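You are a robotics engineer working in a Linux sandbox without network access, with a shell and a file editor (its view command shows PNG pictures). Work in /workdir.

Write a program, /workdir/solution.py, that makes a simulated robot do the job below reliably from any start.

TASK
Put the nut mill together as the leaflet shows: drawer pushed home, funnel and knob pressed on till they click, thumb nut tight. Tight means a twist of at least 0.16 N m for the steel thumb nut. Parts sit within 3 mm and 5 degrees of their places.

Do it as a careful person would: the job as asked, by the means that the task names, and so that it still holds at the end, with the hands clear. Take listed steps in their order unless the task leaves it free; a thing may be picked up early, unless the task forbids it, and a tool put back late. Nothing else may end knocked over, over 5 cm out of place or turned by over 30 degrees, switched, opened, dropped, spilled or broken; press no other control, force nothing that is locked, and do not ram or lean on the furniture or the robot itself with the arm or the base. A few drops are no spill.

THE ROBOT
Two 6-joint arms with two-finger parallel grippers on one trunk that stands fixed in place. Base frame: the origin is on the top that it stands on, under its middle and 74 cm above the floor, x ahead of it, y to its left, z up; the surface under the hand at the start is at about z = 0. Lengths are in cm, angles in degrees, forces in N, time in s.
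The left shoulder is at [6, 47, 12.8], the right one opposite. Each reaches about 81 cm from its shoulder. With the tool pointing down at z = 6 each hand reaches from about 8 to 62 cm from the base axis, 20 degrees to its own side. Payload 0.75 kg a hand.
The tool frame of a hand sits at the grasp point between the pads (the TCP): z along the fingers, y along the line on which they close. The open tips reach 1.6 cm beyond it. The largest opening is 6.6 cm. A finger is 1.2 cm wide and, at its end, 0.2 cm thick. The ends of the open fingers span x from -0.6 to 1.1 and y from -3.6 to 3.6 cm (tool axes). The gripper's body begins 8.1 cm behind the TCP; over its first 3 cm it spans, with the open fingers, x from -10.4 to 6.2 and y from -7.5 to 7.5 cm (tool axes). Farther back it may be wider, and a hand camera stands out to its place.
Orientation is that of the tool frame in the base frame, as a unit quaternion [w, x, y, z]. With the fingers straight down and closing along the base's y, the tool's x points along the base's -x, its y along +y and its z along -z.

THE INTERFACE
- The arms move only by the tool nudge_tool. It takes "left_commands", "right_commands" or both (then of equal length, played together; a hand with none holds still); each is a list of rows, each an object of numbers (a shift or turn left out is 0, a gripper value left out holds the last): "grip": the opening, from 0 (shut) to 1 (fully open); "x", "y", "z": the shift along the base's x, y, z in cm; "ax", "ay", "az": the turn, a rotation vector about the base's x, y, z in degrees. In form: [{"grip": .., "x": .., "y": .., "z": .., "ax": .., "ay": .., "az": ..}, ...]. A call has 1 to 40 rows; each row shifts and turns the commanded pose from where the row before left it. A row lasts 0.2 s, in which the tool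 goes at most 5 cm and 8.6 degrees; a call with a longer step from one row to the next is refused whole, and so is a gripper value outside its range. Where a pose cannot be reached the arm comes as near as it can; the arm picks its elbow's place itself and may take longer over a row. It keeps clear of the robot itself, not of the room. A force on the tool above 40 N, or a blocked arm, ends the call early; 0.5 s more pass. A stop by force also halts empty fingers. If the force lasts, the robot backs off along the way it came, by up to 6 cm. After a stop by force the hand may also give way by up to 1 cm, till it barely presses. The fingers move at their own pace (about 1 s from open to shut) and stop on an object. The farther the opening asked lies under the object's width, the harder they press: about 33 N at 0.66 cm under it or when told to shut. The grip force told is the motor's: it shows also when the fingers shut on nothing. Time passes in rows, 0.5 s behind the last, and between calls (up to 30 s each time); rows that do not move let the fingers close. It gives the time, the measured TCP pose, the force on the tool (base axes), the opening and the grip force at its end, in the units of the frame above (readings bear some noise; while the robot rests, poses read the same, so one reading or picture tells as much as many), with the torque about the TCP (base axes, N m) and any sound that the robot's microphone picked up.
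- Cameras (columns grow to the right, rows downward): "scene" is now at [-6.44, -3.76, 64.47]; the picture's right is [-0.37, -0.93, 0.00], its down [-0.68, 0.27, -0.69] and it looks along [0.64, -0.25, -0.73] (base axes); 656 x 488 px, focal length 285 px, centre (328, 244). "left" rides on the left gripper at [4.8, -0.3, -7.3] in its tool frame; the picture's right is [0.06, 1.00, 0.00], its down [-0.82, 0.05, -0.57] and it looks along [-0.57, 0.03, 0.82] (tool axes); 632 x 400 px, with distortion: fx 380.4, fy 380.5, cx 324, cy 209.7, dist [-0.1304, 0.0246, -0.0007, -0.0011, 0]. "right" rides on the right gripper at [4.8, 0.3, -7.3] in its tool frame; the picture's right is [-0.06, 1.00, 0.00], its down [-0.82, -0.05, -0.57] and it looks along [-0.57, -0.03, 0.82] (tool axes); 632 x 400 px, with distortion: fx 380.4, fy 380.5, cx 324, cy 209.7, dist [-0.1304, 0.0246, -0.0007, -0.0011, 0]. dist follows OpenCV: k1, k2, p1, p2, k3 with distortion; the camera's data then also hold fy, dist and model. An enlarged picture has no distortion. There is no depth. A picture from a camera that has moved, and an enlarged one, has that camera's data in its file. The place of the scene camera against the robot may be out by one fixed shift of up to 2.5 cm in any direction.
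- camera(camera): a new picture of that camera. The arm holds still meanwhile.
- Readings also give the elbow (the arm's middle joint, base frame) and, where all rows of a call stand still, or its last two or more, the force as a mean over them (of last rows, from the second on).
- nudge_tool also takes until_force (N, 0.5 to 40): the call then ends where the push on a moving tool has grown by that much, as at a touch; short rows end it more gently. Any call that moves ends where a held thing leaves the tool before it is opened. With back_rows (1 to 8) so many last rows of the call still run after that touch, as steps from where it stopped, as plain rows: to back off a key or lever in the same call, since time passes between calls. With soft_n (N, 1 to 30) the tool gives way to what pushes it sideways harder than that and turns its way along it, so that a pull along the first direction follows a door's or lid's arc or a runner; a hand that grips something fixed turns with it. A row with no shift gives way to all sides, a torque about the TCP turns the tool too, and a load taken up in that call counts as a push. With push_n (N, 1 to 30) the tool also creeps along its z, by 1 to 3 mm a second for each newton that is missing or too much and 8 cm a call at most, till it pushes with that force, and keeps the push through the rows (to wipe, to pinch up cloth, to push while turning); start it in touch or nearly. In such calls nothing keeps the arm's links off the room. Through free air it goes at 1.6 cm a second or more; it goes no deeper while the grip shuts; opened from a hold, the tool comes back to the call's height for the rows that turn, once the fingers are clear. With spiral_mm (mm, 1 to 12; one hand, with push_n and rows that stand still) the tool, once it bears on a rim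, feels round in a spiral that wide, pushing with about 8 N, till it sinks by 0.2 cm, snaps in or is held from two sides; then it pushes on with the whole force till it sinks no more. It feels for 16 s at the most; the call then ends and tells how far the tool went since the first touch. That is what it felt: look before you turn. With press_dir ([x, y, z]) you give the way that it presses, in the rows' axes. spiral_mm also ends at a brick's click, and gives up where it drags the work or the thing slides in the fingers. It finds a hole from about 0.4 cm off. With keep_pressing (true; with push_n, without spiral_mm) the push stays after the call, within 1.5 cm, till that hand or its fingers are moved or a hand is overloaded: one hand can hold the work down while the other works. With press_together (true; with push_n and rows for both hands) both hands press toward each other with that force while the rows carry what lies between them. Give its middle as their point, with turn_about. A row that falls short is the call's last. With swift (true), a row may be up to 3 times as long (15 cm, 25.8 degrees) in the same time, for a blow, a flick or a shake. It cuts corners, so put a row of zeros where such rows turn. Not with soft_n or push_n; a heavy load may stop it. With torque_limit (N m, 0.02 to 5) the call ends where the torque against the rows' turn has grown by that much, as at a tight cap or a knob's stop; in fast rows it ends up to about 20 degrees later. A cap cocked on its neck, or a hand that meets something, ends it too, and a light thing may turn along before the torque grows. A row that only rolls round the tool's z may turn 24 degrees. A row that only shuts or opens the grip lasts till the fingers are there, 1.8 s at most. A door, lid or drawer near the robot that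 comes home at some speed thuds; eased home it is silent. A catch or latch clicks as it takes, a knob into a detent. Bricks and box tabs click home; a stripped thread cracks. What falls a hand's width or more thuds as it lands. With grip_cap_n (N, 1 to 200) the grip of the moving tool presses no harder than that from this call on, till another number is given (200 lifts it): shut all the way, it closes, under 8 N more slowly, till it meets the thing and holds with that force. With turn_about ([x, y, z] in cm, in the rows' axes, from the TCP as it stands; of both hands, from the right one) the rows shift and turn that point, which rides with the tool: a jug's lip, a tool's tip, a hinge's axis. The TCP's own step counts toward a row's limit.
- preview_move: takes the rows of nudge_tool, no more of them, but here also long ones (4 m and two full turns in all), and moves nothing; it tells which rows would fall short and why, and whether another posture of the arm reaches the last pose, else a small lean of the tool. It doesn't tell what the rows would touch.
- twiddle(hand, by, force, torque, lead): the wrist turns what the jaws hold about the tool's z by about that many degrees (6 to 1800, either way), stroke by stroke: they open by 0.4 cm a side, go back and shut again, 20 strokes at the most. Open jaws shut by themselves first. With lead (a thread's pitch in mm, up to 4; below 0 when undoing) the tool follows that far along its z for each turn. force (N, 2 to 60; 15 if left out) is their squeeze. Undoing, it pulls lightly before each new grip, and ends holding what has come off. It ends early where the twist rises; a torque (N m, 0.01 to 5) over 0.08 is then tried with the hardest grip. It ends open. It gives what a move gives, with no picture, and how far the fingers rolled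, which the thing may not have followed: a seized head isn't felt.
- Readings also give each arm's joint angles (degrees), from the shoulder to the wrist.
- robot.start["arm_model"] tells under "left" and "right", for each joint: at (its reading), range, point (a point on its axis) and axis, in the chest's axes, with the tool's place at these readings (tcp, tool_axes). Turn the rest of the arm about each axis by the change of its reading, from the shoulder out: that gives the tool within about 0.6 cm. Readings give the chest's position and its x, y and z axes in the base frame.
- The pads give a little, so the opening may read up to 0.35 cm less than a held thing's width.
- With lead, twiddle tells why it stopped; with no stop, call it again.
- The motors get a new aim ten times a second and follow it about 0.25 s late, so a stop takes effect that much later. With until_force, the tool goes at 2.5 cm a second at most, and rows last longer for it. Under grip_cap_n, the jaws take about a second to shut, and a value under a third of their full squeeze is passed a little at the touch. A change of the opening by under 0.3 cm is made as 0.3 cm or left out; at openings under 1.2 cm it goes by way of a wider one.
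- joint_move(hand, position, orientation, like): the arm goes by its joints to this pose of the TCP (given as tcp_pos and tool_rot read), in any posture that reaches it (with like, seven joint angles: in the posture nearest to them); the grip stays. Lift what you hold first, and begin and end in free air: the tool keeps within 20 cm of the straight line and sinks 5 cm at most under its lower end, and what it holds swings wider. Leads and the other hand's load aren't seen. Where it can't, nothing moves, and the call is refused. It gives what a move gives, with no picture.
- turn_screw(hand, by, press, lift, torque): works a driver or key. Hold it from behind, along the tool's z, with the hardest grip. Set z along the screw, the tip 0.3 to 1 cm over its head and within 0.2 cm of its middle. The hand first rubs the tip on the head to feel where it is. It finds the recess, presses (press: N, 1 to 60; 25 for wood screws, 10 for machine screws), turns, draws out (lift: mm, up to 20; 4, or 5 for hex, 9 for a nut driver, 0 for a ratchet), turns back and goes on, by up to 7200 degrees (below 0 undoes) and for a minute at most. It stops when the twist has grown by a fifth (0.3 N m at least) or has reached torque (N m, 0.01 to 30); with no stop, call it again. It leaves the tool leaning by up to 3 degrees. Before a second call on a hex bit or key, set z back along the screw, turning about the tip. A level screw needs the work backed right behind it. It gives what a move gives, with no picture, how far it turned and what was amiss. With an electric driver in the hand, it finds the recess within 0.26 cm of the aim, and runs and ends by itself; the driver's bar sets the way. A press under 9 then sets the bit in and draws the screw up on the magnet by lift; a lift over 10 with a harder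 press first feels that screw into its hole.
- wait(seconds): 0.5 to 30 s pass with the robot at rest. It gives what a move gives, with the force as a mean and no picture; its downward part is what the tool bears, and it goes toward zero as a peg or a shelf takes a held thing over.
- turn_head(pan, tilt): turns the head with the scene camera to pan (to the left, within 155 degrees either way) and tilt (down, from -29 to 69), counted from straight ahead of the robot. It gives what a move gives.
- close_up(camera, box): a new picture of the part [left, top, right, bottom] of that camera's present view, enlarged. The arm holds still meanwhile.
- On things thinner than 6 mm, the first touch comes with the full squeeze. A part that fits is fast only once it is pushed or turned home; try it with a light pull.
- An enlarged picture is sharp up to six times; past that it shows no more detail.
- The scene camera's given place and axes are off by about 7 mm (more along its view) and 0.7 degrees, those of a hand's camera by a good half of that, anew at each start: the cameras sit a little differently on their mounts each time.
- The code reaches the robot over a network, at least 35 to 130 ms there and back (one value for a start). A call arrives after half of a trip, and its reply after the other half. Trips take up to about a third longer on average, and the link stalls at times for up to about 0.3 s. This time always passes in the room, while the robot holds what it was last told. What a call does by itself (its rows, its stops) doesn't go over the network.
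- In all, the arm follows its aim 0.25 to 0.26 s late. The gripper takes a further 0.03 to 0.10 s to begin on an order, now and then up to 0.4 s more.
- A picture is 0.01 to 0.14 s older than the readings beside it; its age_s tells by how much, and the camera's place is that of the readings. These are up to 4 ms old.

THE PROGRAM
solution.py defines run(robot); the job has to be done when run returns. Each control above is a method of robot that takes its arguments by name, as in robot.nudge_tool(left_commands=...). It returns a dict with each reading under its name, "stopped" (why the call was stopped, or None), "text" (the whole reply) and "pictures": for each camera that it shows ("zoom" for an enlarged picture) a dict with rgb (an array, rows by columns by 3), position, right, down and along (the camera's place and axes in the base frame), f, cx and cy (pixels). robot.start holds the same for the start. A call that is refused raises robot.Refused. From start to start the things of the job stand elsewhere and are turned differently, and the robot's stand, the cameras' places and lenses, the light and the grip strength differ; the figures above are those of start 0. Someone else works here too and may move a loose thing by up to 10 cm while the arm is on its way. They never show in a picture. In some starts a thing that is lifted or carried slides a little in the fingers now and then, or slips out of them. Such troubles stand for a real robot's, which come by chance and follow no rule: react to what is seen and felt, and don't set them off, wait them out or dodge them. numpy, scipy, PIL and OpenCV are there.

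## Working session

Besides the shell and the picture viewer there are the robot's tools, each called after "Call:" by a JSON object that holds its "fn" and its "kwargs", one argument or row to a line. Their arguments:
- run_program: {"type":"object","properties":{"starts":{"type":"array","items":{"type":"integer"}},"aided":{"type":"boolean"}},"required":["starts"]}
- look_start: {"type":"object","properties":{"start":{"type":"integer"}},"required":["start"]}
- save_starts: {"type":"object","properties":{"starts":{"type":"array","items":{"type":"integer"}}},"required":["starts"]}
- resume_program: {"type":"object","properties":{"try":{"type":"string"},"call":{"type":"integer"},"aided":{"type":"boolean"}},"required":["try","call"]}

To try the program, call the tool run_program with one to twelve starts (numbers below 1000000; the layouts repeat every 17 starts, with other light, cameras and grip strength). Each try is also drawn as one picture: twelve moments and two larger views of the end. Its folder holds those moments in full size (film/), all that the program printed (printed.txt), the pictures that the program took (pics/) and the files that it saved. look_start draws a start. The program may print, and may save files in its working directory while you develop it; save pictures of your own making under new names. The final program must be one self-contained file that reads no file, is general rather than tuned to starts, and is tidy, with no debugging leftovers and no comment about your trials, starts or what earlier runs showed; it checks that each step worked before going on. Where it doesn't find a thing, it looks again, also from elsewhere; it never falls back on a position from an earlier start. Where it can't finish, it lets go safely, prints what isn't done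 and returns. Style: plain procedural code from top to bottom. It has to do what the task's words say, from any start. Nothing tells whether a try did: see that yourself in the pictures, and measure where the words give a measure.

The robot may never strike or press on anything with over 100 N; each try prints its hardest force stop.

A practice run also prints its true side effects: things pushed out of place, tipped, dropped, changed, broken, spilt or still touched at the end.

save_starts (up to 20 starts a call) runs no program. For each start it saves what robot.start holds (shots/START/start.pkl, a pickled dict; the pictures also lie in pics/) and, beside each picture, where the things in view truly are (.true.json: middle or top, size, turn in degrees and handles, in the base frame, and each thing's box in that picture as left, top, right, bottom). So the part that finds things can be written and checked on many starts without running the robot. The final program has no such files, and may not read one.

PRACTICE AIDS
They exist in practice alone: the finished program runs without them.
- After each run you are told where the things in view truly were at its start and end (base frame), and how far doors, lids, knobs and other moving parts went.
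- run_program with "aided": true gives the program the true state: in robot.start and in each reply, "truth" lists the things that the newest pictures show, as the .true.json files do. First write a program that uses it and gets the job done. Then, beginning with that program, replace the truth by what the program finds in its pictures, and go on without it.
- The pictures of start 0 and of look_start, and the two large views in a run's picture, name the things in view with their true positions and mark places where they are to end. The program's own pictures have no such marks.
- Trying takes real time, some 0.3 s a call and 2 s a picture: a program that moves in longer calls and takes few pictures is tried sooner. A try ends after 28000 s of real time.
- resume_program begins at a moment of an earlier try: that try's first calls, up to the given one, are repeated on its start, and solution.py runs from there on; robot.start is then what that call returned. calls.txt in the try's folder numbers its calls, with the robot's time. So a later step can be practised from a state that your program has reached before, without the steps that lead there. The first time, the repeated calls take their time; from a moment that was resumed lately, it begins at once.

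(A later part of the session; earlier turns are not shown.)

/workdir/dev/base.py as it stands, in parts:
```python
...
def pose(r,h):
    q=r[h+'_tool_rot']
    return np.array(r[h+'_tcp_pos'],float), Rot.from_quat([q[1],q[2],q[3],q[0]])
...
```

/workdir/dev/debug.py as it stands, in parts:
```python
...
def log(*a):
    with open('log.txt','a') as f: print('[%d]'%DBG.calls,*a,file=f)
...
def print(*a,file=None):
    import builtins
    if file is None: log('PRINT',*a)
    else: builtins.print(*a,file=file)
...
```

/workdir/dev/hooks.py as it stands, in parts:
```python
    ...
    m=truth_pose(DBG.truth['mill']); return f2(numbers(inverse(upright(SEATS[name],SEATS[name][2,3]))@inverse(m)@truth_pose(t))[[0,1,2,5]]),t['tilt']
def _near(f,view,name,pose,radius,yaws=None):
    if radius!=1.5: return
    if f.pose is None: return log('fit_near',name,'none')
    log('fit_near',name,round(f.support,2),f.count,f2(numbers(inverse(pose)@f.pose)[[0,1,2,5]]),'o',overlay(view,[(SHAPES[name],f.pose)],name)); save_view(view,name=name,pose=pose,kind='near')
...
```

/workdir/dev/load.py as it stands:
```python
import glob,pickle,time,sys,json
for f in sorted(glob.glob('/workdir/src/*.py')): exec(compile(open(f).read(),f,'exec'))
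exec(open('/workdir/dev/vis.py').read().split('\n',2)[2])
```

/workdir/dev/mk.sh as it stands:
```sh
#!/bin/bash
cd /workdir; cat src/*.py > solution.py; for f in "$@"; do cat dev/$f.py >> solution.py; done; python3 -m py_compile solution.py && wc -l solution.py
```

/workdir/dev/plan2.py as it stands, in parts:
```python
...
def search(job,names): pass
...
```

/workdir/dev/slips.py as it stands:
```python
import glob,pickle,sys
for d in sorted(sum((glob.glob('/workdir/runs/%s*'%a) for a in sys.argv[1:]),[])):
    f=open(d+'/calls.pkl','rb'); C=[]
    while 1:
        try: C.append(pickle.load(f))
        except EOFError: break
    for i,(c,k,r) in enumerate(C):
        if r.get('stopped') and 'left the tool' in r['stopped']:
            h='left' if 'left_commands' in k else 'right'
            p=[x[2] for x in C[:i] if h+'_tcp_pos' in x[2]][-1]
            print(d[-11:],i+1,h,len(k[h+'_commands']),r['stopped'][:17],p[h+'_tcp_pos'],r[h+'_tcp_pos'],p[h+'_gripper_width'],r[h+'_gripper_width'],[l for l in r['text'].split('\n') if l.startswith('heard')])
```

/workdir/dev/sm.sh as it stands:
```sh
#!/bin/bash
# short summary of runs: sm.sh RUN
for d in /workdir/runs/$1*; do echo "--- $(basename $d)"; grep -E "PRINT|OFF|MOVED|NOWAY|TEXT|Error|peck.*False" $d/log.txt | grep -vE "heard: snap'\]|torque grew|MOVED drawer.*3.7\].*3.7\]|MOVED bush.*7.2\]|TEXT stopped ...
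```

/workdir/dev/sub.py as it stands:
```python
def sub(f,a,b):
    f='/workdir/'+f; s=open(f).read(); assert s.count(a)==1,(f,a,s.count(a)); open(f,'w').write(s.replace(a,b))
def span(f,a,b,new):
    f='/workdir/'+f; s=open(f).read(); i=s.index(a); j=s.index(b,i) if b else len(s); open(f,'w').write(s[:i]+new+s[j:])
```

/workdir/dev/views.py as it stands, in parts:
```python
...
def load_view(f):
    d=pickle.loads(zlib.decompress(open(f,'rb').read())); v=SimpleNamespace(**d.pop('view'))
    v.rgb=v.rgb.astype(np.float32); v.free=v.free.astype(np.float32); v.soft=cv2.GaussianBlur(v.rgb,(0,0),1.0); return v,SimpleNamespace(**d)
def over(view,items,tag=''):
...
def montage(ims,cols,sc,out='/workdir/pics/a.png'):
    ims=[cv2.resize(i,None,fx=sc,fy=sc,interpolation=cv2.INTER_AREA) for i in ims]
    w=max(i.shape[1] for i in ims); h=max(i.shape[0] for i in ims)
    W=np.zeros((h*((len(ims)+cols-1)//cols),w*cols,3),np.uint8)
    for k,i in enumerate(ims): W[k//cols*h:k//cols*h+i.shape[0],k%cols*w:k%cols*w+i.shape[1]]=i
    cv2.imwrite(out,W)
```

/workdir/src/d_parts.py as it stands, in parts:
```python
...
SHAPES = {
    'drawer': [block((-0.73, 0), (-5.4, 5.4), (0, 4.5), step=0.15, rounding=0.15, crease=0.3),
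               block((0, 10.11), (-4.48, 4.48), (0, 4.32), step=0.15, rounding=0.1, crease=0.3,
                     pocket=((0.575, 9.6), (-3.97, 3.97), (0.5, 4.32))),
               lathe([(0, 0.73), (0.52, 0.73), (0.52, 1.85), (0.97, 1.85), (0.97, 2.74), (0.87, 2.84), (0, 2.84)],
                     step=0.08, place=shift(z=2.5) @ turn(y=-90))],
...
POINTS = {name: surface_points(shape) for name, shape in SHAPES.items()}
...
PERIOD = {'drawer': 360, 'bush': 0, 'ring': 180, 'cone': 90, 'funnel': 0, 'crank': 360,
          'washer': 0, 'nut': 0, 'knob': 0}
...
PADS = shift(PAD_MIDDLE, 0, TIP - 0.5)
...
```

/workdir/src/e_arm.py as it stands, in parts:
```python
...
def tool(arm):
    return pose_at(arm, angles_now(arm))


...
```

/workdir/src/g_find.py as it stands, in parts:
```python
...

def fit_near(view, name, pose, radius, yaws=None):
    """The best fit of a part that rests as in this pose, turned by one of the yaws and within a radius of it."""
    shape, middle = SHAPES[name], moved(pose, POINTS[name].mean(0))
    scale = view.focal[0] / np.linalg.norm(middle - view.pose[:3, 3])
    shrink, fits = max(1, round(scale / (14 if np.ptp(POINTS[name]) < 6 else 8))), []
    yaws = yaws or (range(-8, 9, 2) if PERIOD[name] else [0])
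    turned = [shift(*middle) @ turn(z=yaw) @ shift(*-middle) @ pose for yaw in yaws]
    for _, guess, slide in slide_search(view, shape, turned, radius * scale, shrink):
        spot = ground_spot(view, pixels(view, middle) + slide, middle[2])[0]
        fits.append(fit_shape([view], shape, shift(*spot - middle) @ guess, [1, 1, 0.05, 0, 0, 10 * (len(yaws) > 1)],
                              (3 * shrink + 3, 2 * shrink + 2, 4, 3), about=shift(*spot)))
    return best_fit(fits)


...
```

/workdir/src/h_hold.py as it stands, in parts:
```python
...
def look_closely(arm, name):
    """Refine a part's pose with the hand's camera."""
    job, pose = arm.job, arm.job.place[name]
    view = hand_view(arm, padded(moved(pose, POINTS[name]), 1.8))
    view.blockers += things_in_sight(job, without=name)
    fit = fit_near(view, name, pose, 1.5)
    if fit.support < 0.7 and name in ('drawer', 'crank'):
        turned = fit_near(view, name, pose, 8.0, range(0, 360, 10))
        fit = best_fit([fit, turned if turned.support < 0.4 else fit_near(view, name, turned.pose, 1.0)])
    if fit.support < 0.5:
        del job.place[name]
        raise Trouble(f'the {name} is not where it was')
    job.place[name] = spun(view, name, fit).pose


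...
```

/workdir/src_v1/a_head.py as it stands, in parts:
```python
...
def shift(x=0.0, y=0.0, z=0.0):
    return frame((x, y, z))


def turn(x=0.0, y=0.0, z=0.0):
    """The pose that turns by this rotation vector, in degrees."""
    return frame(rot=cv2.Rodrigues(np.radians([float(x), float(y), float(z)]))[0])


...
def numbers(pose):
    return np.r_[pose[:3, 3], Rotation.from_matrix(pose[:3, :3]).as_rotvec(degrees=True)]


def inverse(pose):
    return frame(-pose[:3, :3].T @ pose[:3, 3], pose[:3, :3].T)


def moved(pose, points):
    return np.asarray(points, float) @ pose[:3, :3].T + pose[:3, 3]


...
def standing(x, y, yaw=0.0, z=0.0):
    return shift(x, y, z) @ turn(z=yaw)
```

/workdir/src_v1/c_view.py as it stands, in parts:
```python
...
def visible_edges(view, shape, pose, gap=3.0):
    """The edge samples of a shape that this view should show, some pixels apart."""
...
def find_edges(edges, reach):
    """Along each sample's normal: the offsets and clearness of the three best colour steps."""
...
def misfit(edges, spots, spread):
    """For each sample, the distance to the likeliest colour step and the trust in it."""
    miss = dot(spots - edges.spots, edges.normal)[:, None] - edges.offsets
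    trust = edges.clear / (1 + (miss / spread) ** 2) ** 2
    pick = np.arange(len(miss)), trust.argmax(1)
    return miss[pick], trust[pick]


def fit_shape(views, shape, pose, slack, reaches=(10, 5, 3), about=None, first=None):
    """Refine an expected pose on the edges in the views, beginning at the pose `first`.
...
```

```bash
cd /workdir; dev/sm.sh 031; python3 dev/slips.py 031
```

```text
--- 031_start17
[656] PRINT The nut mill is assembled.
[656] SEAT knob -0.08 sup 0.94 0.01 -0.11 -0.06 -0.82 0.40 119.33 true ('0.07 -0.09 -0.21 -78.00', 4) o 81
--- 031_start18
[683] PRINT The nut mill is assembled.
[683] SEAT knob -0.06 sup 0.9 0.00 -0.15 -0.03 -0.72 0.25 119.20 true ('0.12 -0.10 -0.21 32.00', 4) o 89
--- 031_start19
[356] MOVED cone [36.0, -16.3, 13.5] [36.0, -16.3, 12.0] tilt 0
[680] PRINT The nut mill is assembled.
[680] SEAT knob -0.08 sup 0.98 0.02 0.11 -0.08 -0.23 -0.13 20.67 true ('0.09 0.00 -0.21 139.00', 4) o 82
--- 031_start20
[663] PRINT The nut mill is assembled.
[663] SEAT knob 0.02 sup 0.97 0.09 0.02 -0.15 0.01 0.80 80.02 true ('0.02 -0.00 -0.21 -144.00', 4) o 85
--- 031_start21
[70] MOVED ring [44.5, -0.1, 1.5] [48.4, 6.5, 1.5] tilt 0
      8 [71] PRINT Trying again: the ring is not where it was.
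[336] OFF cone -0.17 -0.24 -0.01 -0.00 -0.00 6.12
[338] PRINT Trying again: the ring is not where it was.
[354] OFF cone -0.17 -0.24 -0.01 -0.00 -0.00 6.26
      2 [356] PRINT Trying again: the ring is not where it was.
[378] PRINT Not done: the ring could not be put in its place; not fitted: ring, cone, funnel, crank, washer, nut, knob.
--- 031_start22
[666] PRINT The nut mill is assembled.
[666] SEAT knob 0.03 sup 0.94 0.02 0.10 -0.05 -0.84 0.84 80.12 true ('0.06 0.10 -0.21 67.00', 4) o 85
--- 031_start23
[284] MOVED cone [30.5, -17.9, 13.5] [30.6, -17.9, 12.0] tilt 0
[613] PRINT The nut mill is assembled.
[613] SEAT knob -0.08 sup 0.94 -0.01 0.10 -0.06 -0.59 0.03 41.14 true ('0.15 0.22 -0.21 90.00', 4) o 79
--- 031_start25
     10 [202] PRINT Trying again: there is no free spot for the drawer.
[1084] PRINT The right hand is not clear: there is no free spot for the drawer.
[1085] PRINT Not done: the drawer could not be put in its place; not fitted: drawer, bush, ring, cone, funnel, crank, washer, nut, knob.
--- 031_start26
[91] MOVED drawer [28.5, 0.4, 2.3] [34.1, 0.2, 2.3] tilt 0
[93] PRINT Trying again: the drawer is not where it was.
[169] PRINT Trying again: the drawer cannot be fitted as it sits in the hand.
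[748] PRINT The nut mill is assembled.
[748] SEAT knob -0.1 sup 0.97 -0.02 0.00 -0.10 -0.45 0.22 80.25 true ('0.02 -0.01 -0.21 -43.00', 4) o 99
--- 031_start29
[49] OFF knob -19.30 -28.83 0.00 0.00 0.00 0.00
[49] OFF crank -0.03 -0.06 0.00 0.00 0.00 -88.96
[82] OFF bush -42.03 14.47 0.00 -0.00 -0.00 0.00
[167] NOWAY relay bush 0.6
[167] NOWAY relay bush 0.15
[167] NOWAY relay bush -0.3
[167] PRINT Trying again: the bush is out of reach.
[181] OFF crank -0.04 -0.05 0.00 0.00 0.00 -89.21
[254] PRINT Trying again: the ring needs another hold.
[406] PRINT Trying again:  in row 6 (right hand): the held thing left the tool.
[407] MOVED funnel [29.3, -37.5, 4.6] [28.9, -36.9, 4.6] tilt 73
      9 [502] PRINT Trying again: the funnel cannot be found.
[1256] PRINT Not done: the funnel could not be put in its place; not fitted: funnel, crank, washer, nut, knob.
--- 031_start30
[637] PRINT The nut mill is assembled.
[637] SEAT knob -0.07 sup 0.95 -0.01 -0.12 -0.01 -0.68 -0.50 19.29 true ('0.02 0.00 -0.21 171.00', 4) o 77
--- 031_start31
[498] peck crank False 1.30
[737] PRINT The nut mill is assembled.
[737] SEAT knob -0.03 sup 0.89 -0.01 -0.01 -0.02 -0.13 -0.31 80.31 true ('0.06 0.00 -0.21 160.00', 4) o 96
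031_start29 406 right 22 stopped in row 6  [36.52, -33.67, 12.83] [37.69, -33.6, 25.94] 0.22 0.0 []
```

```bash
cd /workdir && grep -v "^\[[0-9]*\]   g" runs/031_start21/log.txt | cut -c1-190 | sed -n '8,16p;40,75p'; cat dev/ov.py
```

```text
[67] cal left 6 -0.17 -0.43 -0.27 -0.07 0.08 -0.02 -0.18 -0.10 -0.94 -0.42 0.09 -0.36 -0.45 1.22 -1.12 3.75 2.60 1.80 0.00 0.00 -0.00
[69] clutter 2987 o 4
[69] ===== drawer t 175.5 222
[69] relay ring right 15.00 -3.00 150 margin 0.6
[69] take right ring cost 1.0 [ 49.  48.  52.   6.  66. -25.]
[70] MOVED ring [44.5, -0.1, 1.5] [48.4, 6.5, 1.5] tilt 0
[71] fit_near ring 0.08 676 -1.73 -0.28 0.00 6.60 o 5
[71] PRINT Trying again: the ring is not where it was.
[76] mill scene True 0.94 842 -0.01 0.00 0.00 o 6
[132] MOVED drawer [33.6, -15.9, 3.7] [34.3, -15.8, 3.7] tilt 0
[133]  advance True 9 0.12 0.04 -0.04 F -2.80 -5.40 0.70 
[143]  advance False 10 -0.68 0.32 -0.02 F -1.10 5.70 -4.10 
[147] mill scene True 0.94 800 -0.00 0.00 0.00 o 17
[147] SEAT drawer 0.02 sup 0.84 -0.02 0.08 0.00 0.00 0.00 -0.13 true ('-0.07 0.03 0.04 0.00', 0) o 18
[147] ===== bush t 320.3 368
[147] relay bush left 15.01 -9.00 -30 margin 0.6
[147] take left bush cost 0.0 [-54.  29.  87.  -4.  60.   3.]
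[149] fit_near bush 0.88 377 -0.28 -0.22 -0.03 0.00 o 19
[154]  settle True 3 0.08 -0.11 0.05
[157]  advance True 3 0.03 0.08 -0.07 F 1.70 -0.20 3.60 
[157]  settle True 0 0.04 0.09 0.13
[160] grip bush w 1.38 0.8 313 -0.10 0.01 0.23 0.43 0.04 -0.00 o 20
[162] grip bush w 1.38 0.86 310 -0.00 -0.00 0.02 -0.28 0.03 0.00 o 21
[167]  advance True 4 0.04 0.01 0.01 F 0.50 3.80 3.60 part z 0.01
[169] take right bush cost 0.0 [ 76.  18. 107.   1.  54.  -1.]
[173] fit_near bush 0.89 355 0.13 0.53 -0.06 0.00 o 22
[176]  settle True 1 -0.07 -0.09 -0.09
[178]  advance True 2 -0.07 -0.08 -0.17 F -0.20 -0.90 2.90 
[180]  settle True 2 0.08 -0.02 -0.10
[183] grip bush w 1.48 0.88 353 -0.04 0.01 -0.00 0.03 0.47 -0.00 o 23
[185] grip bush w 1.48 0.88 353 0.00 -0.00 -0.00 0.03 -0.07 -0.00 o 24
[186] mill right True 0.91 424 -0.01 -0.04 -0.07 o 25
[187]  advance True 0 0.09 0.16 -0.41 F 7.50 8.60 3.30 part z 19.29
[188]  advance True 1 0.10 0.11 0.05 F 9.20 9.30 3.50 part z 18.90
[191]  settle True 3 -0.04 -0.02 -0.01
[194]  advance True 3 -0.06 -0.04 0.02 F 8.80 7.80 4.50 part z 17.96
[206]  advance True 12 -0.12 -0.12 0.04 F 3.50 3.40 4.80 part z 9.44
[206] peck bush True 2.74
[207] MOVED bush [37.3, -15.9, 10.0] [37.4, -15.8, 7.2] tilt 0
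[211] mill scene True 0.94 785 0.00 0.04 0.07 o 26
[211] SEAT bush -0.02 sup 1.0 0.01 0.02 -0.02 -0.41 -0.11 -60.00 true ('0.00 -0.04 0.00 111.00', 0) o 27
[211] ===== ring t 416.4 437
[211] relay ring left 12.00 -9.00 60 margin 0.6
[211] take left ring cost 1.0 [-45.  42.  63.   4.  60. -31.]
[214] fit_near ring 0.4 675 0.39 0.27 -0.09 0.89 o 28
import sys,cv2,numpy as np,glob
# usage: ov.py rundir cols scale ids...   (o-number overlays, or pNNN for pics/NNN_*.png, fN for film)
d,cols,sc=glob.glob('/workdir/runs/'+sys.argv[1]+'*')[0],int(sys.argv[2]),float(sys.argv[3]); ims=[]
for a in sys.argv[4:]:
    if '-' in a: ids=range(int(a.split('-')[0]),int(a.split('-')[1])+1)
    else: ids=[a]
    for i in ids:
        f=d+'/o%03d.jpg'%int(i) if str(i)[0].isdigit() else glob.glob(d+'/pics/%03d_*.png'%int(i[1:]))[0] if i[0]=='p' else sorted(glob.glob(d+'/film/*'))[int(i[1:])]
        im=cv2.imread(f)
        if im is not None: ims.append(cv2.resize(im,None,fx=sc,fy=sc,interpolation=cv2.INTER_AREA if sc<1 else cv2.INTER_CUBIC))
w=max(i.shape[1] for i in ims); h=max(i.shape[0] for i in ims)
W=np.zeros((h*((len(ims)+cols-1)//cols),w*cols,3),np.uint8)
for k,i in enumerate(ims): W[k//cols*h:k//cols*h+i.shape[0],k%cols*w:k%cols*w+i.shape[1]]=i
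cv2.imwrite('/workdir/pics/a.png',W)
```

```bash
cd /workdir && grep -E "fit_near ring|take left ring" runs/031_start21/log.txt | cut -c1-120; python3 dev/ov.py 031_start21 3 0.66 28 $(grep "fit_near ring" runs/031_start21/log.txt | sed -n '3p;6p' | awk '{print $NF}')
```

```text
[71] fit_near ring 0.08 676 -1.73 -0.28 0.00 6.60 o 5
[211] take left ring cost 1.0 [-45.  42.  63.   4.  60. -31.]
[214] fit_near ring 0.4 675 0.39 0.27 -0.09 0.89 o 28
[230] take left ring cost 1.0 [-45.  42.  63.   4.  60. -31.]
[232] fit_near ring 0.39 668 0.40 0.28 -0.09 0.61 o 34
[248] take left ring cost 1.0 [-45.  42.  63.   4.  60. -31.]
[250] fit_near ring 0.37 667 0.42 0.27 -0.07 0.85 o 40
[265] take left ring cost 1.0 [-45.  42.  63.   4.  60. -31.]
[267] fit_near ring 0.42 660 0.39 0.27 -0.09 0.71 o 46
[283] take left ring cost 1.0 [-45.  42.  63.   4.  60. -31.]
[285] fit_near ring 0.41 658 0.39 0.27 -0.09 0.59 o 52
[300] take left ring cost 1.0 [-45.  42.  63.   4.  60. -31.]
[302] fit_near ring 0.4 644 0.40 0.28 -0.09 0.90 o 58
[318] take left ring cost 1.0 [-45.  42.  63.   4.  60. -31.]
[320] fit_near ring 0.38 667 0.40 0.27 -0.09 1.44 o 64
[336] take left ring cost 1.0 [-45.  42.  63.   4.  60. -31.]
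[338] fit_near ring 0.4 677 0.38 0.26 -0.10 0.71 o 70
[354] take left ring cost 1.0 [-45.  42.  63.   4.  60. -31.]
[356] fit_near ring 0.35 656 0.41 0.27 -0.08 0.79 o 76
[372] take left ring cost 1.0 [-45.  42.  63.   4.  60. -31.]
[374] fit_near ring 0.39 656 0.41 0.25 -0.09 1.00 o 82
```

View /workdir/pics/a.png

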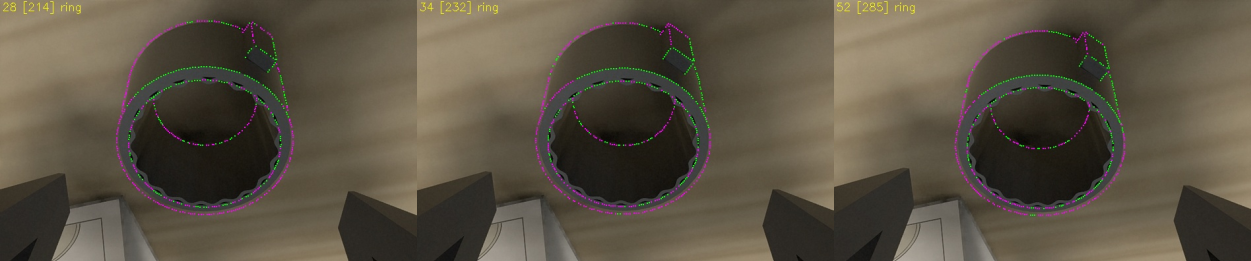

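```bash
cd /workdir && dev/mk.sh > /dev/null; cat > dev/t13.py <<'E'
exec(open('/workdir/dev/views.py').read())
import re,collections
R=collections.defaultdict(list)
for d in sorted(glob.glob('/workdir/runs/%s*'%sys.argv[1])):
    for l in open(d+'/log.txt'):
        m=re.match(r'\[(\d+)\] fit_near (\w+) ([\d.]+) \d+ (\S+) (\S+) (\S+) (\S+)',l)
        if not m or float(m[3])<.3: continue
        v,k=load_view(d+'/v%04d.pkz'%int(m[1]))
        if k.kind!='near': continue
        p=k.pose@standing(float(m[4]),float(m[5]),float(m[7])); p[2,3]=0
        about=shift(*moved(p,POINTS[k.name].mean(0)))
        a=fit_shape([v],SHAPES[k.name],p,[1,1,.05,0,0,10*bool(PERIOD[k.name])],(9,6,4,3),about)
        b=fit_shape([v],SHAPES[k.name],p,[1,1,.3,0,0,10*bool(PERIOD[k.name])],(14,9,6,4,3),about)
        R[k.name,v.camera].append((a.support,b.support,a.pose[2,3],b.pose[2,3],np.linalg.norm((a.pose-b.pose)[:2,3])))
for k in sorted(R):
    r=np.array(R[k]); print(k,len(r),'sup min/med',r[:,0].min().round(2),np.median(r[:,0]).round(2),'->',r[:,1].min().round(2),np.median(r[:,1]).round(2),'z',np.percentile(r[:,2],[0,50,100]),'->',np.percentile(r[:,3],[0,50,100]),'dxy',r[:,4].max().round(2))
E
python3 dev/t13.py '03[01]'
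```

```text
('bush', 'left') 7 sup min/med 0.78 0.84 -> 0.78 0.88 z [-0.09  0.04  0.14] -> [-0.23  0.07  0.22] dxy 0.06
('bush', 'right') 21 sup min/med 0.74 0.87 -> 0.74 0.86 z [-0.07 -0.02  0.05] -> [-0.13 -0.03  0.08] dxy 0.01
('cone', 'left') 12 sup min/med 0.73 0.81 -> 0.73 0.82 z [-0.03  0.02  0.06] -> [-0.1   0.04  0.22] dxy 0.05
('cone', 'right') 20 sup min/med 0.69 0.77 -> 0.66 0.75 z [-0.07 -0.03  0.01] -> [-0.21 -0.13  0.01] dxy 0.06
('crank', 'right') 22 sup min/med 0.71 0.86 -> 0.7 0.86 z [-0.06  0.02  0.13] -> [-0.17  0.1   0.21] dxy 0.12
('drawer', 'right') 21 sup min/med 0.57 0.77 -> 0.68 0.79 z [-0.16 -0.13 -0.05] -> [-0.24 -0.17 -0.08] dxy 0.06
('funnel', 'right') 19 sup min/med 0.79 0.86 -> 0.79 0.86 z [-0.04  0.03  0.13] -> [-0.04  0.04  0.14] dxy 0.01
('knob', 'right') 40 sup min/med 0.16 0.83 -> 0.21 0.89 z [-0.06 -0.01  0.04] -> [-0.31 -0.02  0.05] dxy 0.25
('nut', 'right') 24 sup min/med 0.69 0.79 -> 0.71 0.79 z [-0.12 -0.04  0.01] -> [-0.2  -0.09  0.17] dxy 0.1
('ring', 'left') 21 sup min/med 0.3 0.78 -> 0.77 0.81 z [-0.09 -0.04  0.15] -> [-0.47 -0.1   0.16] dxy 0.2
('ring', 'right') 19 sup min/med 0.7 0.76 -> 0.7 0.76 z [-0.14 -0.08  0.02] -> [-0.15 -0.09  0.02] dxy 0.02
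('washer', 'right') 24 sup min/med 0.63 0.77 -> 0.63 0.76 z [-0.06  0.01  0.07] -> [-0.08  0.02  0.09] dxy 0.01
```

```bash
cd /workdir && python3 - <<'E'
exec(open('dev/sub.py').read())
sub('src/g_find.py','def fit_near(view, name, pose, radius, yaws=None):','def fit_near(view, name, pose, radius, yaws=None, sink=0.05):')
sub('src/g_find.py','[1, 1, 0.05, 0, 0, 10 * (len(yaws) > 1)]','[1, 1, sink, 0, 0, 10 * (len(yaws) > 1)]')
sub('src/h_hold.py','    fit = fit_near(view, name, pose, 1.5)\n','    fit = fit_near(view, name, pose, 1.5, sink=0.25)\n')
sub('dev/hooks.py','def _near(f,view,name,pose,radius,yaws=None):','def _near(f,view,name,pose,radius,yaws=None,sink=0):')
E
grep -v "^\[[0-9]*\]   g" runs/031_start25/log.txt | cut -c1-190 | sed -n '9,75p'
```

```text
[65] take right crank cost 0.0 [ 42.   1. 132.   0.  46. -49.]
[67] fit_near crank 0.9 351 -0.16 0.05 -0.04 0.21 o 5
[71]  settle True 2 0.03 0.05 -0.17
[73]  advance True 2 -0.21 0.05 -0.12 F 0.20 0.30 2.70 
[74]  settle True 1 0.02 -0.02 -0.07
[77] grip crank w 1.74 0.94 273 -0.01 -0.00 0.02 0.35 -0.12 0.20 o 6
[79] grip crank w 1.74 0.95 283 0.02 0.00 -0.02 -0.21 -0.05 -0.10 o 7
[83]  advance True 3 -0.04 0.02 -0.01 F 0.50 -0.10 4.30 part z -0.03
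[85] relay knob right 15.00 -27.00 0 margin 0.6
[85] take right knob cost 0.0 [ 83.   5. 124.   0.  51.   7.]
[88] fit_near knob 0.98 179 0.16 0.10 -0.02 0.00 o 8
[91]  settle True 1 -0.10 -0.04 -0.09
[93]  advance True 2 -0.03 -0.13 -0.26 F 0.10 1.40 3.20 
[99]  settle True 6 0.01 -0.01 -0.12
[102] grip knob w 2.55 0.95 199 -0.01 0.00 0.01 -0.15 -0.20 0.00 o 9
[104] grip knob w 2.55 0.94 200 -0.00 0.00 0.00 -0.04 0.02 -0.00 o 10
[109]  advance True 4 -0.00 -0.10 -0.02 F -0.80 0.50 7.70 part z -0.02
[111] take right drawer cost 0.0 [ 74.  38.  70.   0.  73. -22.]
[114] fit_near drawer 0.76 669 -0.11 0.02 -0.12 -0.12 o 11
[118]  settle False 2 -0.06 -0.19 -0.81
[121]  advance True 3 0.07 -0.20 -0.33 F -1.70 -6.00 1.80 
[125]  settle True 4 -0.07 -0.03 -0.07
[128] grip drawer w 1.2 0.79 423 -0.21 0.19 0.27 2.82 -2.14 0.89 o 12
[130] grip drawer w 1.2 0.79 430 -0.06 -0.01 0.07 0.32 -0.32 -0.41 o 13
[132] mill scene True 0.96 125 0.00 0.00 0.00 o 14
[137]  settle True 4 -0.02 0.05 0.02
[143]  advance False 6 -1.19 0.07 -0.03 F 1.90 9.20 -3.30 part z 1.42
[147]  settle True 3 -0.00 -0.04 -0.12
[153]  advance False 6 -1.17 0.08 -0.04 F -1.20 7.60 -2.00 part z 1.42
[159]  settle True 5 0.04 0.04 0.05
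[164]  advance False 5 -1.19 0.06 -0.05 F 0.10 8.30 -3.10 part z 1.41
[168] grip drawer w 1.2 0.78 421 0.20 0.00 -0.00 -0.02 0.74 0.25 o 15
[170] mill scene True 0.93 302 0.00 0.01 -0.13 o 16
[173]  settle True 2 -0.01 0.02 -0.10
[179]  advance False 6 -1.21 0.08 -0.07 F -0.10 9.80 -4.10 part z 1.38
[183]  settle True 3 0.03 0.03 0.07
[189]  advance False 6 -1.20 0.00 -0.04 F 0.90 9.80 -3.50 part z 1.42
[194]  settle True 4 -0.03 0.06 -0.07
[199]  advance False 5 -1.19 0.16 -0.14 F -1.20 6.20 -0.90 part z 1.32
[202] grip drawer w 1.2 0.81 423 -0.01 0.00 0.00 -0.08 0.09 0.26 o 17
[202] PRINT Trying again: there is no free spot for the drawer.
[205] grip drawer w 1.2 0.83 419 0.00 0.01 -0.03 0.02 0.20 -0.06 o 18
[207] mill scene True 0.94 839 0.00 -0.00 -0.01 o 19
[218] spot scene 210 cpu 13 ['crank 0.80@212(27,-28)', 'ring 0.90@213(32,1)', 'cone 0.90@213(30,9)', 'ring 0.90@213(32,1)', 'nut 0.95@214(8,-32)', 'bush 0.55@215(15,-27)', 'knob 0.88@215(15,
[218] clutter 3202 o 21
[218] ===== drawer t 348.6 384
[220] grip drawer w 1.2 0.8 423 0.01 -0.01 0.01 0.09 -0.08 -0.32 o 22
[222] mill scene True 0.93 247 0.01 0.01 -0.11 o 23
[227]  settle True 4 0.00 -0.02 -0.09
[233]  advance False 6 -1.17 0.07 -0.12 F -0.40 6.90 -4.20 part z 1.33
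[236]  settle True 2 -0.05 -0.02 0.02
[241]  advance False 5 -1.18 0.07 -0.12 F -0.50 3.70 -3.00 part z 1.35
[246]  settle True 4 0.03 0.04 -0.05
[252]  advance False 6 -1.19 0.12 -0.12 F -0.40 7.50 -1.80 part z 1.34
[256] grip drawer w 1.2 0.79 418 -0.01 -0.01 0.01 -0.03 -0.11 0.25 o 24
[258] mill scene True 0.93 317 0.00 0.01 -0.12 o 25
[261]  settle True 2 0.00 -0.02 -0.12
[267]  advance False 6 -1.18 -0.10 -0.09 F -0.90 8.60 -3.60 part z 1.37
[271]  settle True 3 -0.02 -0.01 -0.13
[277]  advance False 6 -1.19 0.12 -0.21 F -0.50 10.20 -2.60 part z 1.25
[281]  settle True 3 0.04 -0.01 0.08
[287]  advance False 6 -1.20 0.06 -0.07 F -0.20 8.20 -3.00 part z 1.39
[290] grip drawer w 1.2 0.79 422 -0.01 0.01 -0.00 -0.09 0.22 0.12 o 26
[290] PRINT Trying again: there is no free spot for the drawer.
[293] grip drawer w 1.2 0.83 419 0.01 0.01 -0.04 0.03 0.15 -0.06 o 27
[295] mill scene True 0.94 838 0.00 0.00 -0.00 o 28
[306] spot scene 297 cpu 14 ['crank 0.80@299(27,-28)', 'ring 0.89@300(32,1)', 'cone 0.73@300(30,9)', 'nut 0.94@301(8,-32)', 'bush 0.53@302(15,-27)', 'knob 0.91@302(15,-27)', 'washer 0.91@303
```

```bash
cd /workdir && python3 dev/ov.py 031_start25 2 1 11 12 13 21; grep -h "grip drawer" runs/03[01]*/log.txt | awk '$8!=""' | cut -c1-90 | awk '{k=($8*$8+$9*$9+$10*$10>0.012); if(k) print}' | head -40
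```

```text
[82] grip drawer w 1.21 0.78 420 -0.03 -0.13 -0.03 -0.53 0.01 -0.06 o 6
[84] grip drawer w 1.21 0.8 422 0.02 -0.02 0.11 0.39 2.94 0.11 o 7
[92] grip drawer w 1.2 0.79 427 -0.01 -0.14 -0.02 -0.16 -0.11 -0.39 o 7
[113] grip drawer w 1.22 0.75 402 0.01 -0.16 -0.04 -0.83 -0.02 -0.27 o 10
[114] grip drawer w 1.2 0.84 416 -0.03 -0.14 -0.03 -0.52 -0.00 -0.12 o 10
[159] grip drawer w 1.22 0.77 420 0.02 -0.14 -0.01 -0.73 0.01 -0.37 o 16
[104] grip drawer w 1.2 0.77 416 -0.02 -0.14 -0.06 -0.64 0.02 -0.20 o 9
[123] grip drawer w 1.22 0.77 393 -0.06 0.15 -0.02 0.72 -0.33 0.47 o 11
[86] grip drawer w 1.22 0.77 388 -0.00 -0.13 -0.09 -0.61 -0.12 -0.11 o 6
[81] grip drawer w 1.22 0.79 427 -0.02 -0.12 -0.03 -0.44 -0.27 -0.13 o 6
[157] grip drawer w 1.23 0.8 416 0.00 -0.13 -0.06 -0.43 -0.16 -0.23 o 16
[106] grip drawer w 1.22 0.72 404 -0.07 -0.15 0.03 -0.54 -0.38 -0.16 o 9
[102] grip drawer w 1.21 0.84 386 0.03 0.16 0.17 0.20 -2.54 0.36 o 9
[99] grip drawer w 1.22 0.8 442 -0.02 -0.14 -0.05 0.15 -0.51 -0.01 o 12
[99] grip drawer w 1.22 0.81 423 -0.01 -0.13 -0.10 -0.60 -0.14 -0.15 o 9
[103] grip drawer w 1.2 0.55 327 -0.08 -0.09 0.10 -0.72 -2.34 -0.16 o 9
[105] grip drawer w 1.2 0.62 330 0.05 -0.05 -0.14 0.32 2.41 0.18 o 10
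[128] grip drawer w 1.2 0.79 423 -0.21 0.19 0.27 2.82 -2.14 0.89 o 12
[168] grip drawer w 1.2 0.78 421 0.20 0.00 -0.00 -0.02 0.74 0.25 o 15
[124] grip drawer w 1.2 0.76 396 0.01 0.17 -0.02 0.58 -0.57 0.39 o 15
[126] grip drawer w 1.2 0.82 428 0.23 -0.04 0.42 4.91 -6.74 0.44 o 16
[203] grip drawer w 1.2 0.8 417 0.03 -0.14 -0.05 -0.20 -0.21 -0.33 o 26
[122] grip drawer w 1.2 0.77 397 0.00 -0.15 -0.02 -0.69 -0.21 -0.28 o 12
[130] grip drawer w 1.2 0.84 406 -0.05 -0.16 -0.08 -0.51 0.02 -0.10 o 10
[166] grip drawer w 1.22 0.77 414 -0.01 -0.14 -0.02 -0.62 -0.27 -0.07 o 20
```

View /workdir/pics/a.png

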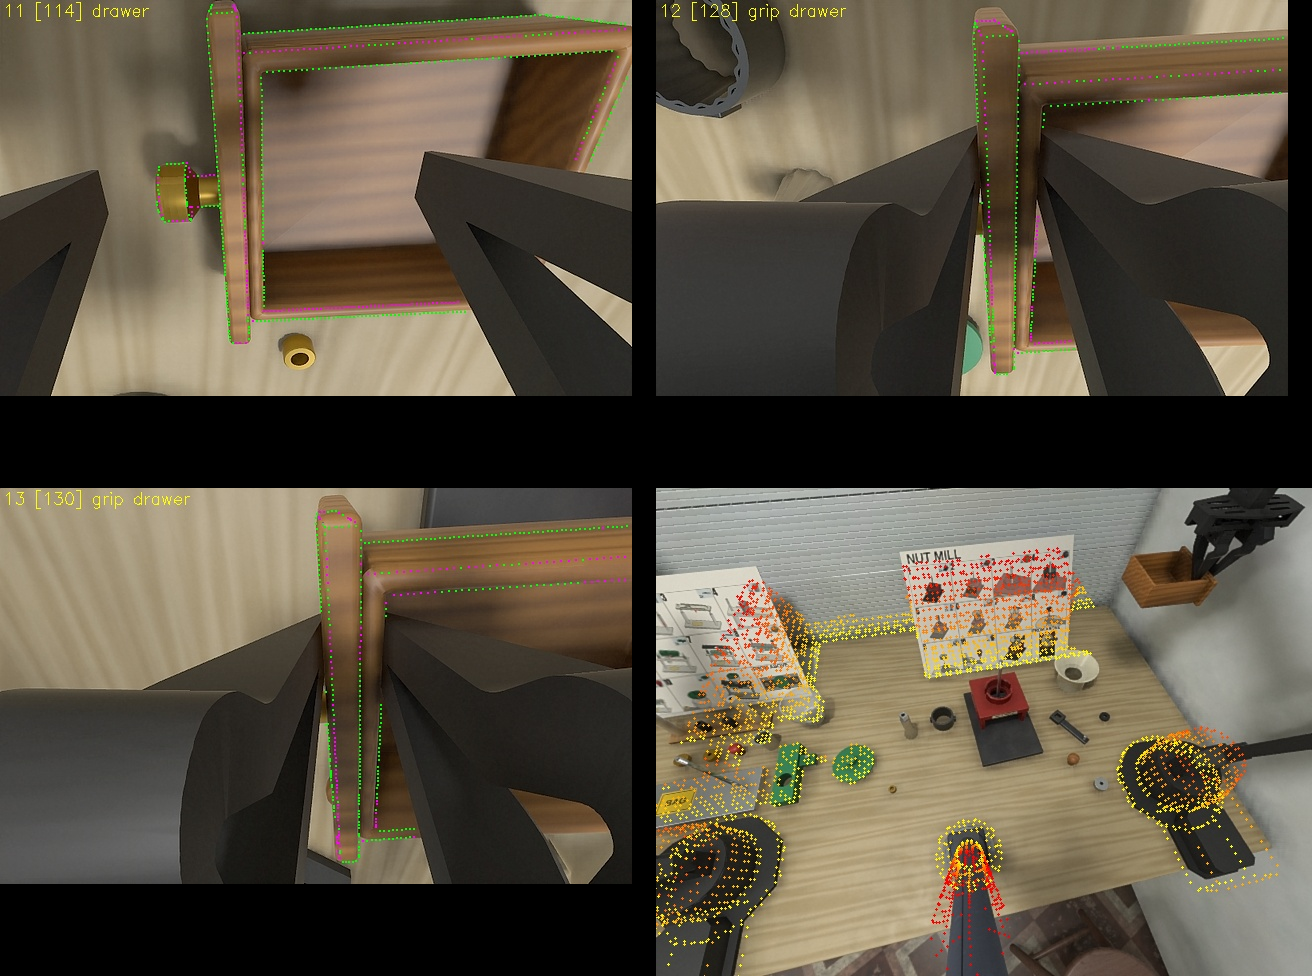

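```bash
cd /workdir && dev/mk.sh >/dev/null; cat > /tmp/a.py <<'E'
exec(open('/workdir/dev/jobs.py').read())
for run,ids in (('031_start25',(128,130,168)),('031_start26',(124,126)),('031_start23',(103,105)),('031_start17',(86,))):
    g0=None
    for i in ids:
        try: v,k=load_view('/workdir/runs/%s/v%04d.pkz'%(run,i))
        except Exception as e: print(e); continue
        if g0 is None: g0=k.grip
        pads,ex=v.tool@PADS,v.tool@g0
        print(run,i,'drawer x axis in tool',g0[:3,0],g0[:3,3])
        slides=[np.eye(4),shift(z=-0.3), shift(z=0.4), shift(z=0.9), shift(0.4), shift(-0.4), turn(x=5), turn(x=-5),*(turn(y=p) for p in (-18,-7,7,18))]
        for slack in ([0.5,0.1,0.5,4,8,2],[0.5,0.1,0.5,.4,8,.5]):
            F=[fit_shape([v],SHAPES['drawer'],ex,slack,(20,14,10,6,4,3),pads,pads@s@inverse(pads)@ex) for s in slides]
            F.sort(key=lambda f:-f.support); last=None
            for f in F[:8]:
                n=numbers(inverse(pads)@f.pose@inverse(ex)@pads)
                if last is None or np.abs(n-last).max()>.5: print('   ',slack[3],round(f.support,2),n)
                last=n
E
python3 /tmp/a.py; grep -E "grip drawer" runs/031_start2[36]/log.txt | cut -c1-110
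```

```text
031_start25 128 drawer x axis in tool [-0.  1. -0.] [-2.06 -0.08  3.78]
    4 0.79 [-0.21  0.19  0.27  2.82 -2.14  0.89]
    4 0.77 [-0.    0.18 -0.1   2.2   0.04  0.85]
    4 0.76 [ 0.21  0.16  0.53  2.27 -6.77  0.73]
    0.4 0.75 [-0.    0.16 -0.06  0.17 -0.12  0.54]
    0.4 0.72 [ 0.22  0.16  0.48  0.06 -6.97  0.42]
    0.4 0.67 [-0.19  0.16  0.27  0.17 -2.32  0.38]
031_start25 130 drawer x axis in tool [-0.  1. -0.] [-2.06 -0.08  3.78]
    4 0.8 [-0.49  0.17  0.24  3.   -0.17  0.38]
    4 0.78 [ 0.02  0.16  0.04  0.23 -1.08  0.4 ]
    4 0.75 [ 0.01  0.13  0.04  1.88 -1.12  0.47]
    4 0.75 [ 0.21  0.14  0.47  2.34 -6.97  0.43]
    4 0.7 [ 0.04  0.14  0.11  2.01 -1.99  0.5 ]
    0.4 0.78 [ 0.02  0.17  0.05  0.06 -1.07  0.35]
    0.4 0.74 [ 0.2   0.15  0.53  0.05 -7.06  0.16]
031_start25 168 drawer x axis in tool [-0.  1. -0.] [-2.06 -0.08  3.78]
    4 0.77 [ 0.03  0.16  0.02  0.12 -2.1   0.54]
    4 0.75 [ 0.02  0.13  0.    1.69 -2.1   0.61]
    4 0.74 [-0.04  0.17 -0.11 -0.12 -0.27  0.49]
    4 0.72 [ 0.22  0.14  0.42  2.32 -7.99  0.55]
    4 0.7 [ 0.1   0.12 -0.01  1.82 -3.72  0.65]
    0.4 0.77 [ 0.02  0.16  0.02  0.02 -2.11  0.5 ]
    0.4 0.74 [ 0.07  0.16  0.14  0.03 -3.57  0.48]
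    0.4 0.74 [-0.04  0.16 -0.1  -0.07 -0.28  0.47]
031_start26 124 drawer x axis in tool [-0.  1.  0.] [-2.01 -0.08  3.9 ]
    4 0.76 [ 0.01  0.17 -0.02  0.58 -0.57  0.39]
    4 0.76 [ 0.07  0.16  0.17  0.43 -2.94  0.29]
    4 0.75 [ 0.01  0.17 -0.03  0.62 -0.59  0.39]
    4 0.72 [ 0.11  0.18  0.12  1.34 -2.67  0.75]
    4 0.72 [ 0.23  0.1   0.2   2.32 -9.02 -0.3 ]
    4 0.7 [ 0.15  0.19  0.22  1.93 -3.94  0.83]
    0.4 0.77 [ 0.01  0.17 -0.02  0.19 -0.62  0.3 ]
    0.4 0.76 [ 0.07  0.17  0.17  0.01 -2.98  0.22]
    0.4 0.76 [-0.01  0.16  0.06  0.15 -0.43  0.3 ]
    0.4 0.76 [ 0.07  0.17  0.17  0.01 -2.98  0.22]
    0.4 0.74 [ 0.03  0.13  0.59 -0.02 -3.8   0.17]
031_start26 126 drawer x axis in tool [-0.  1.  0.] [-2.01 -0.08  3.9 ]
    4 0.81 [ 0.24  0.12  0.41  5.49 -7.32  0.82]
    4 0.76 [ 0.01  0.17 -0.04  0.42 -0.41  0.29]
    0.4 0.82 [ 0.21  0.14  0.54  0.02 -7.7  -0.12]
    0.4 0.76 [ 0.01  0.17 -0.03  0.17 -0.43  0.26]
031_start23 103 drawer x axis in tool [ 0. -1.  0.] [2.51 0.08 3.89]
    4 0.6 [-0.04 -0.13 -0.07 -0.64 -0.71 -0.07]
    0.4 0.64 [-0.03 -0.15 -0.09  0.02 -0.26  0.06]
031_start23 105 drawer x axis in tool [ 0. -1.  0.] [2.51 0.08 3.89]
    4 0.64 [ 0.   -0.16 -0.14  0.24 -0.9   0.15]
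    4 0.63 [-0.01 -0.16 -0.06  0.16  0.8   0.15]
    4 0.55 [-0.01 -0.13 -0.08 -1.71 -1.98 -0.01]
    0.4 0.63 [ 0.   -0.16 -0.13  0.05 -0.99  0.13]
[Errno 2] No such file or directory: '/workdir/runs/031_start17/v0086.pkz'
runs/031_start23/log.txt:[103] grip drawer w 1.2 0.55 327 -0.08 -0.09 0.10 -0.72 -2.34 -0.16 o 9
runs/031_start23/log.txt:[105] grip drawer w 1.2 0.62 330 0.05 -0.05 -0.14 0.32 2.41 0.18 o 10
runs/031_start26/log.txt:[124] grip drawer w 1.2 0.76 396 0.01 0.17 -0.02 0.58 -0.57 0.39 o 15
runs/031_start26/log.txt:[126] grip drawer w 1.2 0.82 428 0.23 -0.04 0.42 4.91 -6.74 0.44 o 16
runs/031_start26/log.txt:[158] grip drawer w 1.2 0.79 447 -0.00 -0.01 -0.00 0.30 -1.44 -0.10 o 18
runs/031_start26/log.txt:[160] grip drawer w 1.2 0.81 445 0.01 0.01 0.00 -0.25 -0.07 0.01 o 19
runs/031_start26/log.txt:[203] grip drawer w 1.2 0.8 417 0.03 -0.14 -0.05 -0.20 -0.21 -0.33 o 26
runs/031_start26/log.txt:[205] grip drawer w 1.2 0.83 415 -0.00 -0.01 -0.02 -0.10 0.35 0.06 o 27
```

```bash
cd /workdir && cat > /tmp/a.py <<'E'
exec(open('/workdir/dev/views.py').read())
import re
ims=[]
for d in sorted(glob.glob('/workdir/runs/031*'))[:12]:
    L=open(d+'/log.txt').read(); m=re.search(r'grip drawer.*\n\[\d+\] mill scene.* o (\d+)',L)
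    ims.append(cv2.imread(d+'/o%03d.jpg'%int(m[1])))
montage(ims,4,.5)
E
python3 /tmp/a.py
```

```text
(no output)
```

View /workdir/pics/a.png

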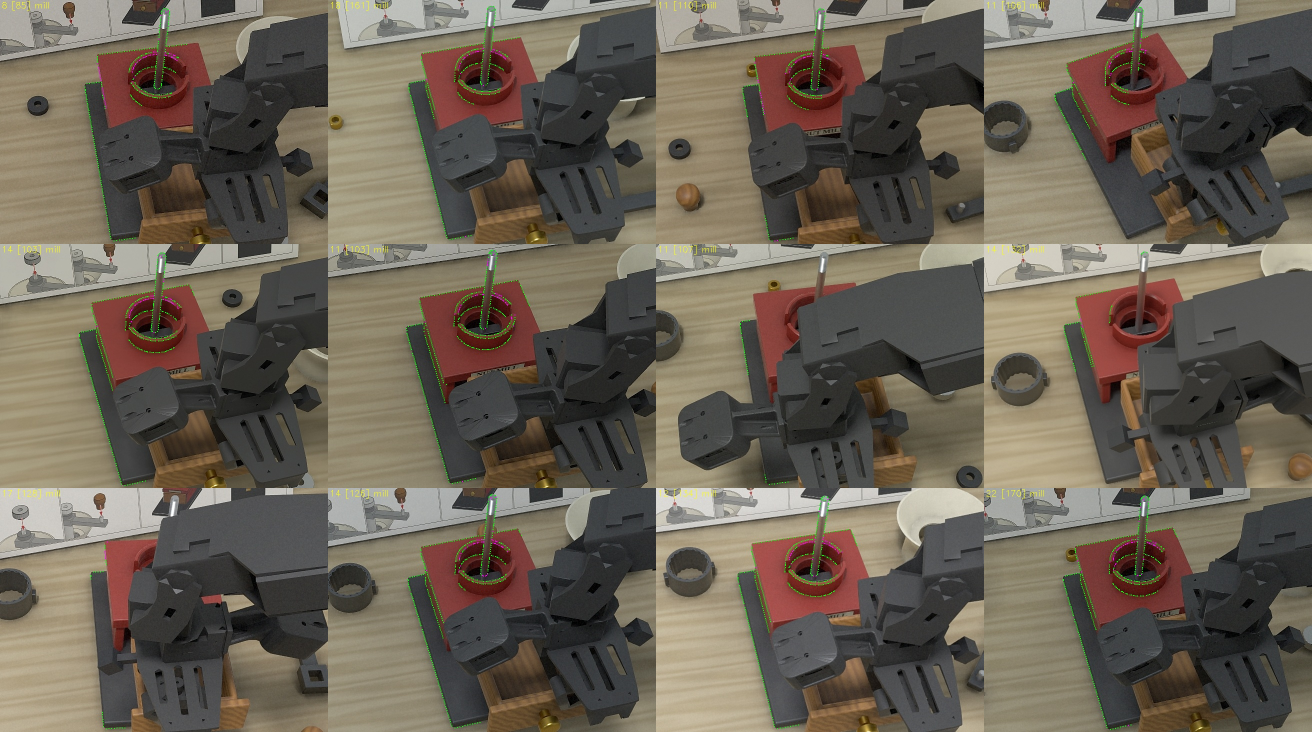

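```bash
cd /workdir && cat > /tmp/a.py <<'E'
exec(open('/workdir/dev/jobs.py').read())
def score(v,shape,pose):
    e=visible_edges(v,shape,pose); find_edges(e,3); m,t=misfit(e,e.spots,1.5); return (e.weight*t).sum()/e.weight.sum()
ims=[]
for run,ids in (('031_start25',(128,130,168)),('031_start26',(124,126)),('030_start11',(82,84))):
    g0=None
    for i in ids:
        try: v,k=load_view('/workdir/runs/%s/v%04d.pkz'%(run,i))
        except Exception as e: print(e); continue
        if g0 is None: g0=k.grip
        pads,ex=v.tool@PADS,v.tool@g0
        print(run,i)
        slides=[np.eye(4),shift(z=-0.3), shift(z=0.4), shift(z=0.9), shift(0.4), shift(-0.4), turn(x=5), turn(x=-5),*(turn(y=p) for p in (-18,-7,7,18))]
        for slack in ([0.5,0.1,0.5,.4,8,.5],):
            F=[fit_shape([v],SHAPES['drawer'],ex,slack,(20,14,10,6,4,3),pads,pads@s@inverse(pads)@ex) for s in slides]
            F.sort(key=lambda f:-f.support); last=None
            for f in F[:8]:
                n=numbers(inverse(pads)@f.pose@inverse(ex)@pads)
                if last is None or np.abs(n-last).max()>.5:
                    print('   ',round(f.support,2),round(score(v,SHAPES['drawer'],f.pose),3),n)
                    if run[-2:]=='26' and i==126: ims.append(over(v,[(SHAPES['drawer'],f.pose)],str(n)))
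                last=n
montage(ims,2,1)
E
python3 /tmp/a.py
```

```text
031_start25 128
    0.75 0.617 [-0.    0.16 -0.06  0.17 -0.12  0.54]
    0.72 0.5 [ 0.22  0.16  0.48  0.06 -6.97  0.42]
    0.67 0.426 [-0.19  0.16  0.27  0.17 -2.32  0.38]
031_start25 130
    0.78 0.56 [ 0.02  0.17  0.05  0.06 -1.07  0.35]
    0.74 0.505 [ 0.2   0.15  0.53  0.05 -7.06  0.16]
031_start25 168
    0.77 0.588 [ 0.02  0.16  0.02  0.02 -2.11  0.5 ]
    0.74 0.54 [ 0.07  0.16  0.14  0.03 -3.57  0.48]
    0.74 0.557 [-0.04  0.16 -0.1  -0.07 -0.28  0.47]
031_start26 124
    0.77 0.527 [ 0.01  0.17 -0.02  0.19 -0.62  0.3 ]
    0.76 0.504 [ 0.07  0.17  0.17  0.01 -2.98  0.22]
    0.76 0.497 [-0.01  0.16  0.06  0.15 -0.43  0.3 ]
    0.76 0.504 [ 0.07  0.17  0.17  0.01 -2.98  0.22]
    0.74 0.477 [ 0.03  0.13  0.59 -0.02 -3.8   0.17]
031_start26 126
    0.82 0.539 [ 0.21  0.14  0.54  0.02 -7.7  -0.12]
    0.76 0.636 [ 0.01  0.17 -0.03  0.17 -0.43  0.26]
[Errno 2] No such file or directory: '/workdir/runs/030_start11/v0082.pkz'
[Errno 2] No such file or directory: '/workdir/runs/030_start11/v0084.pkz'
```

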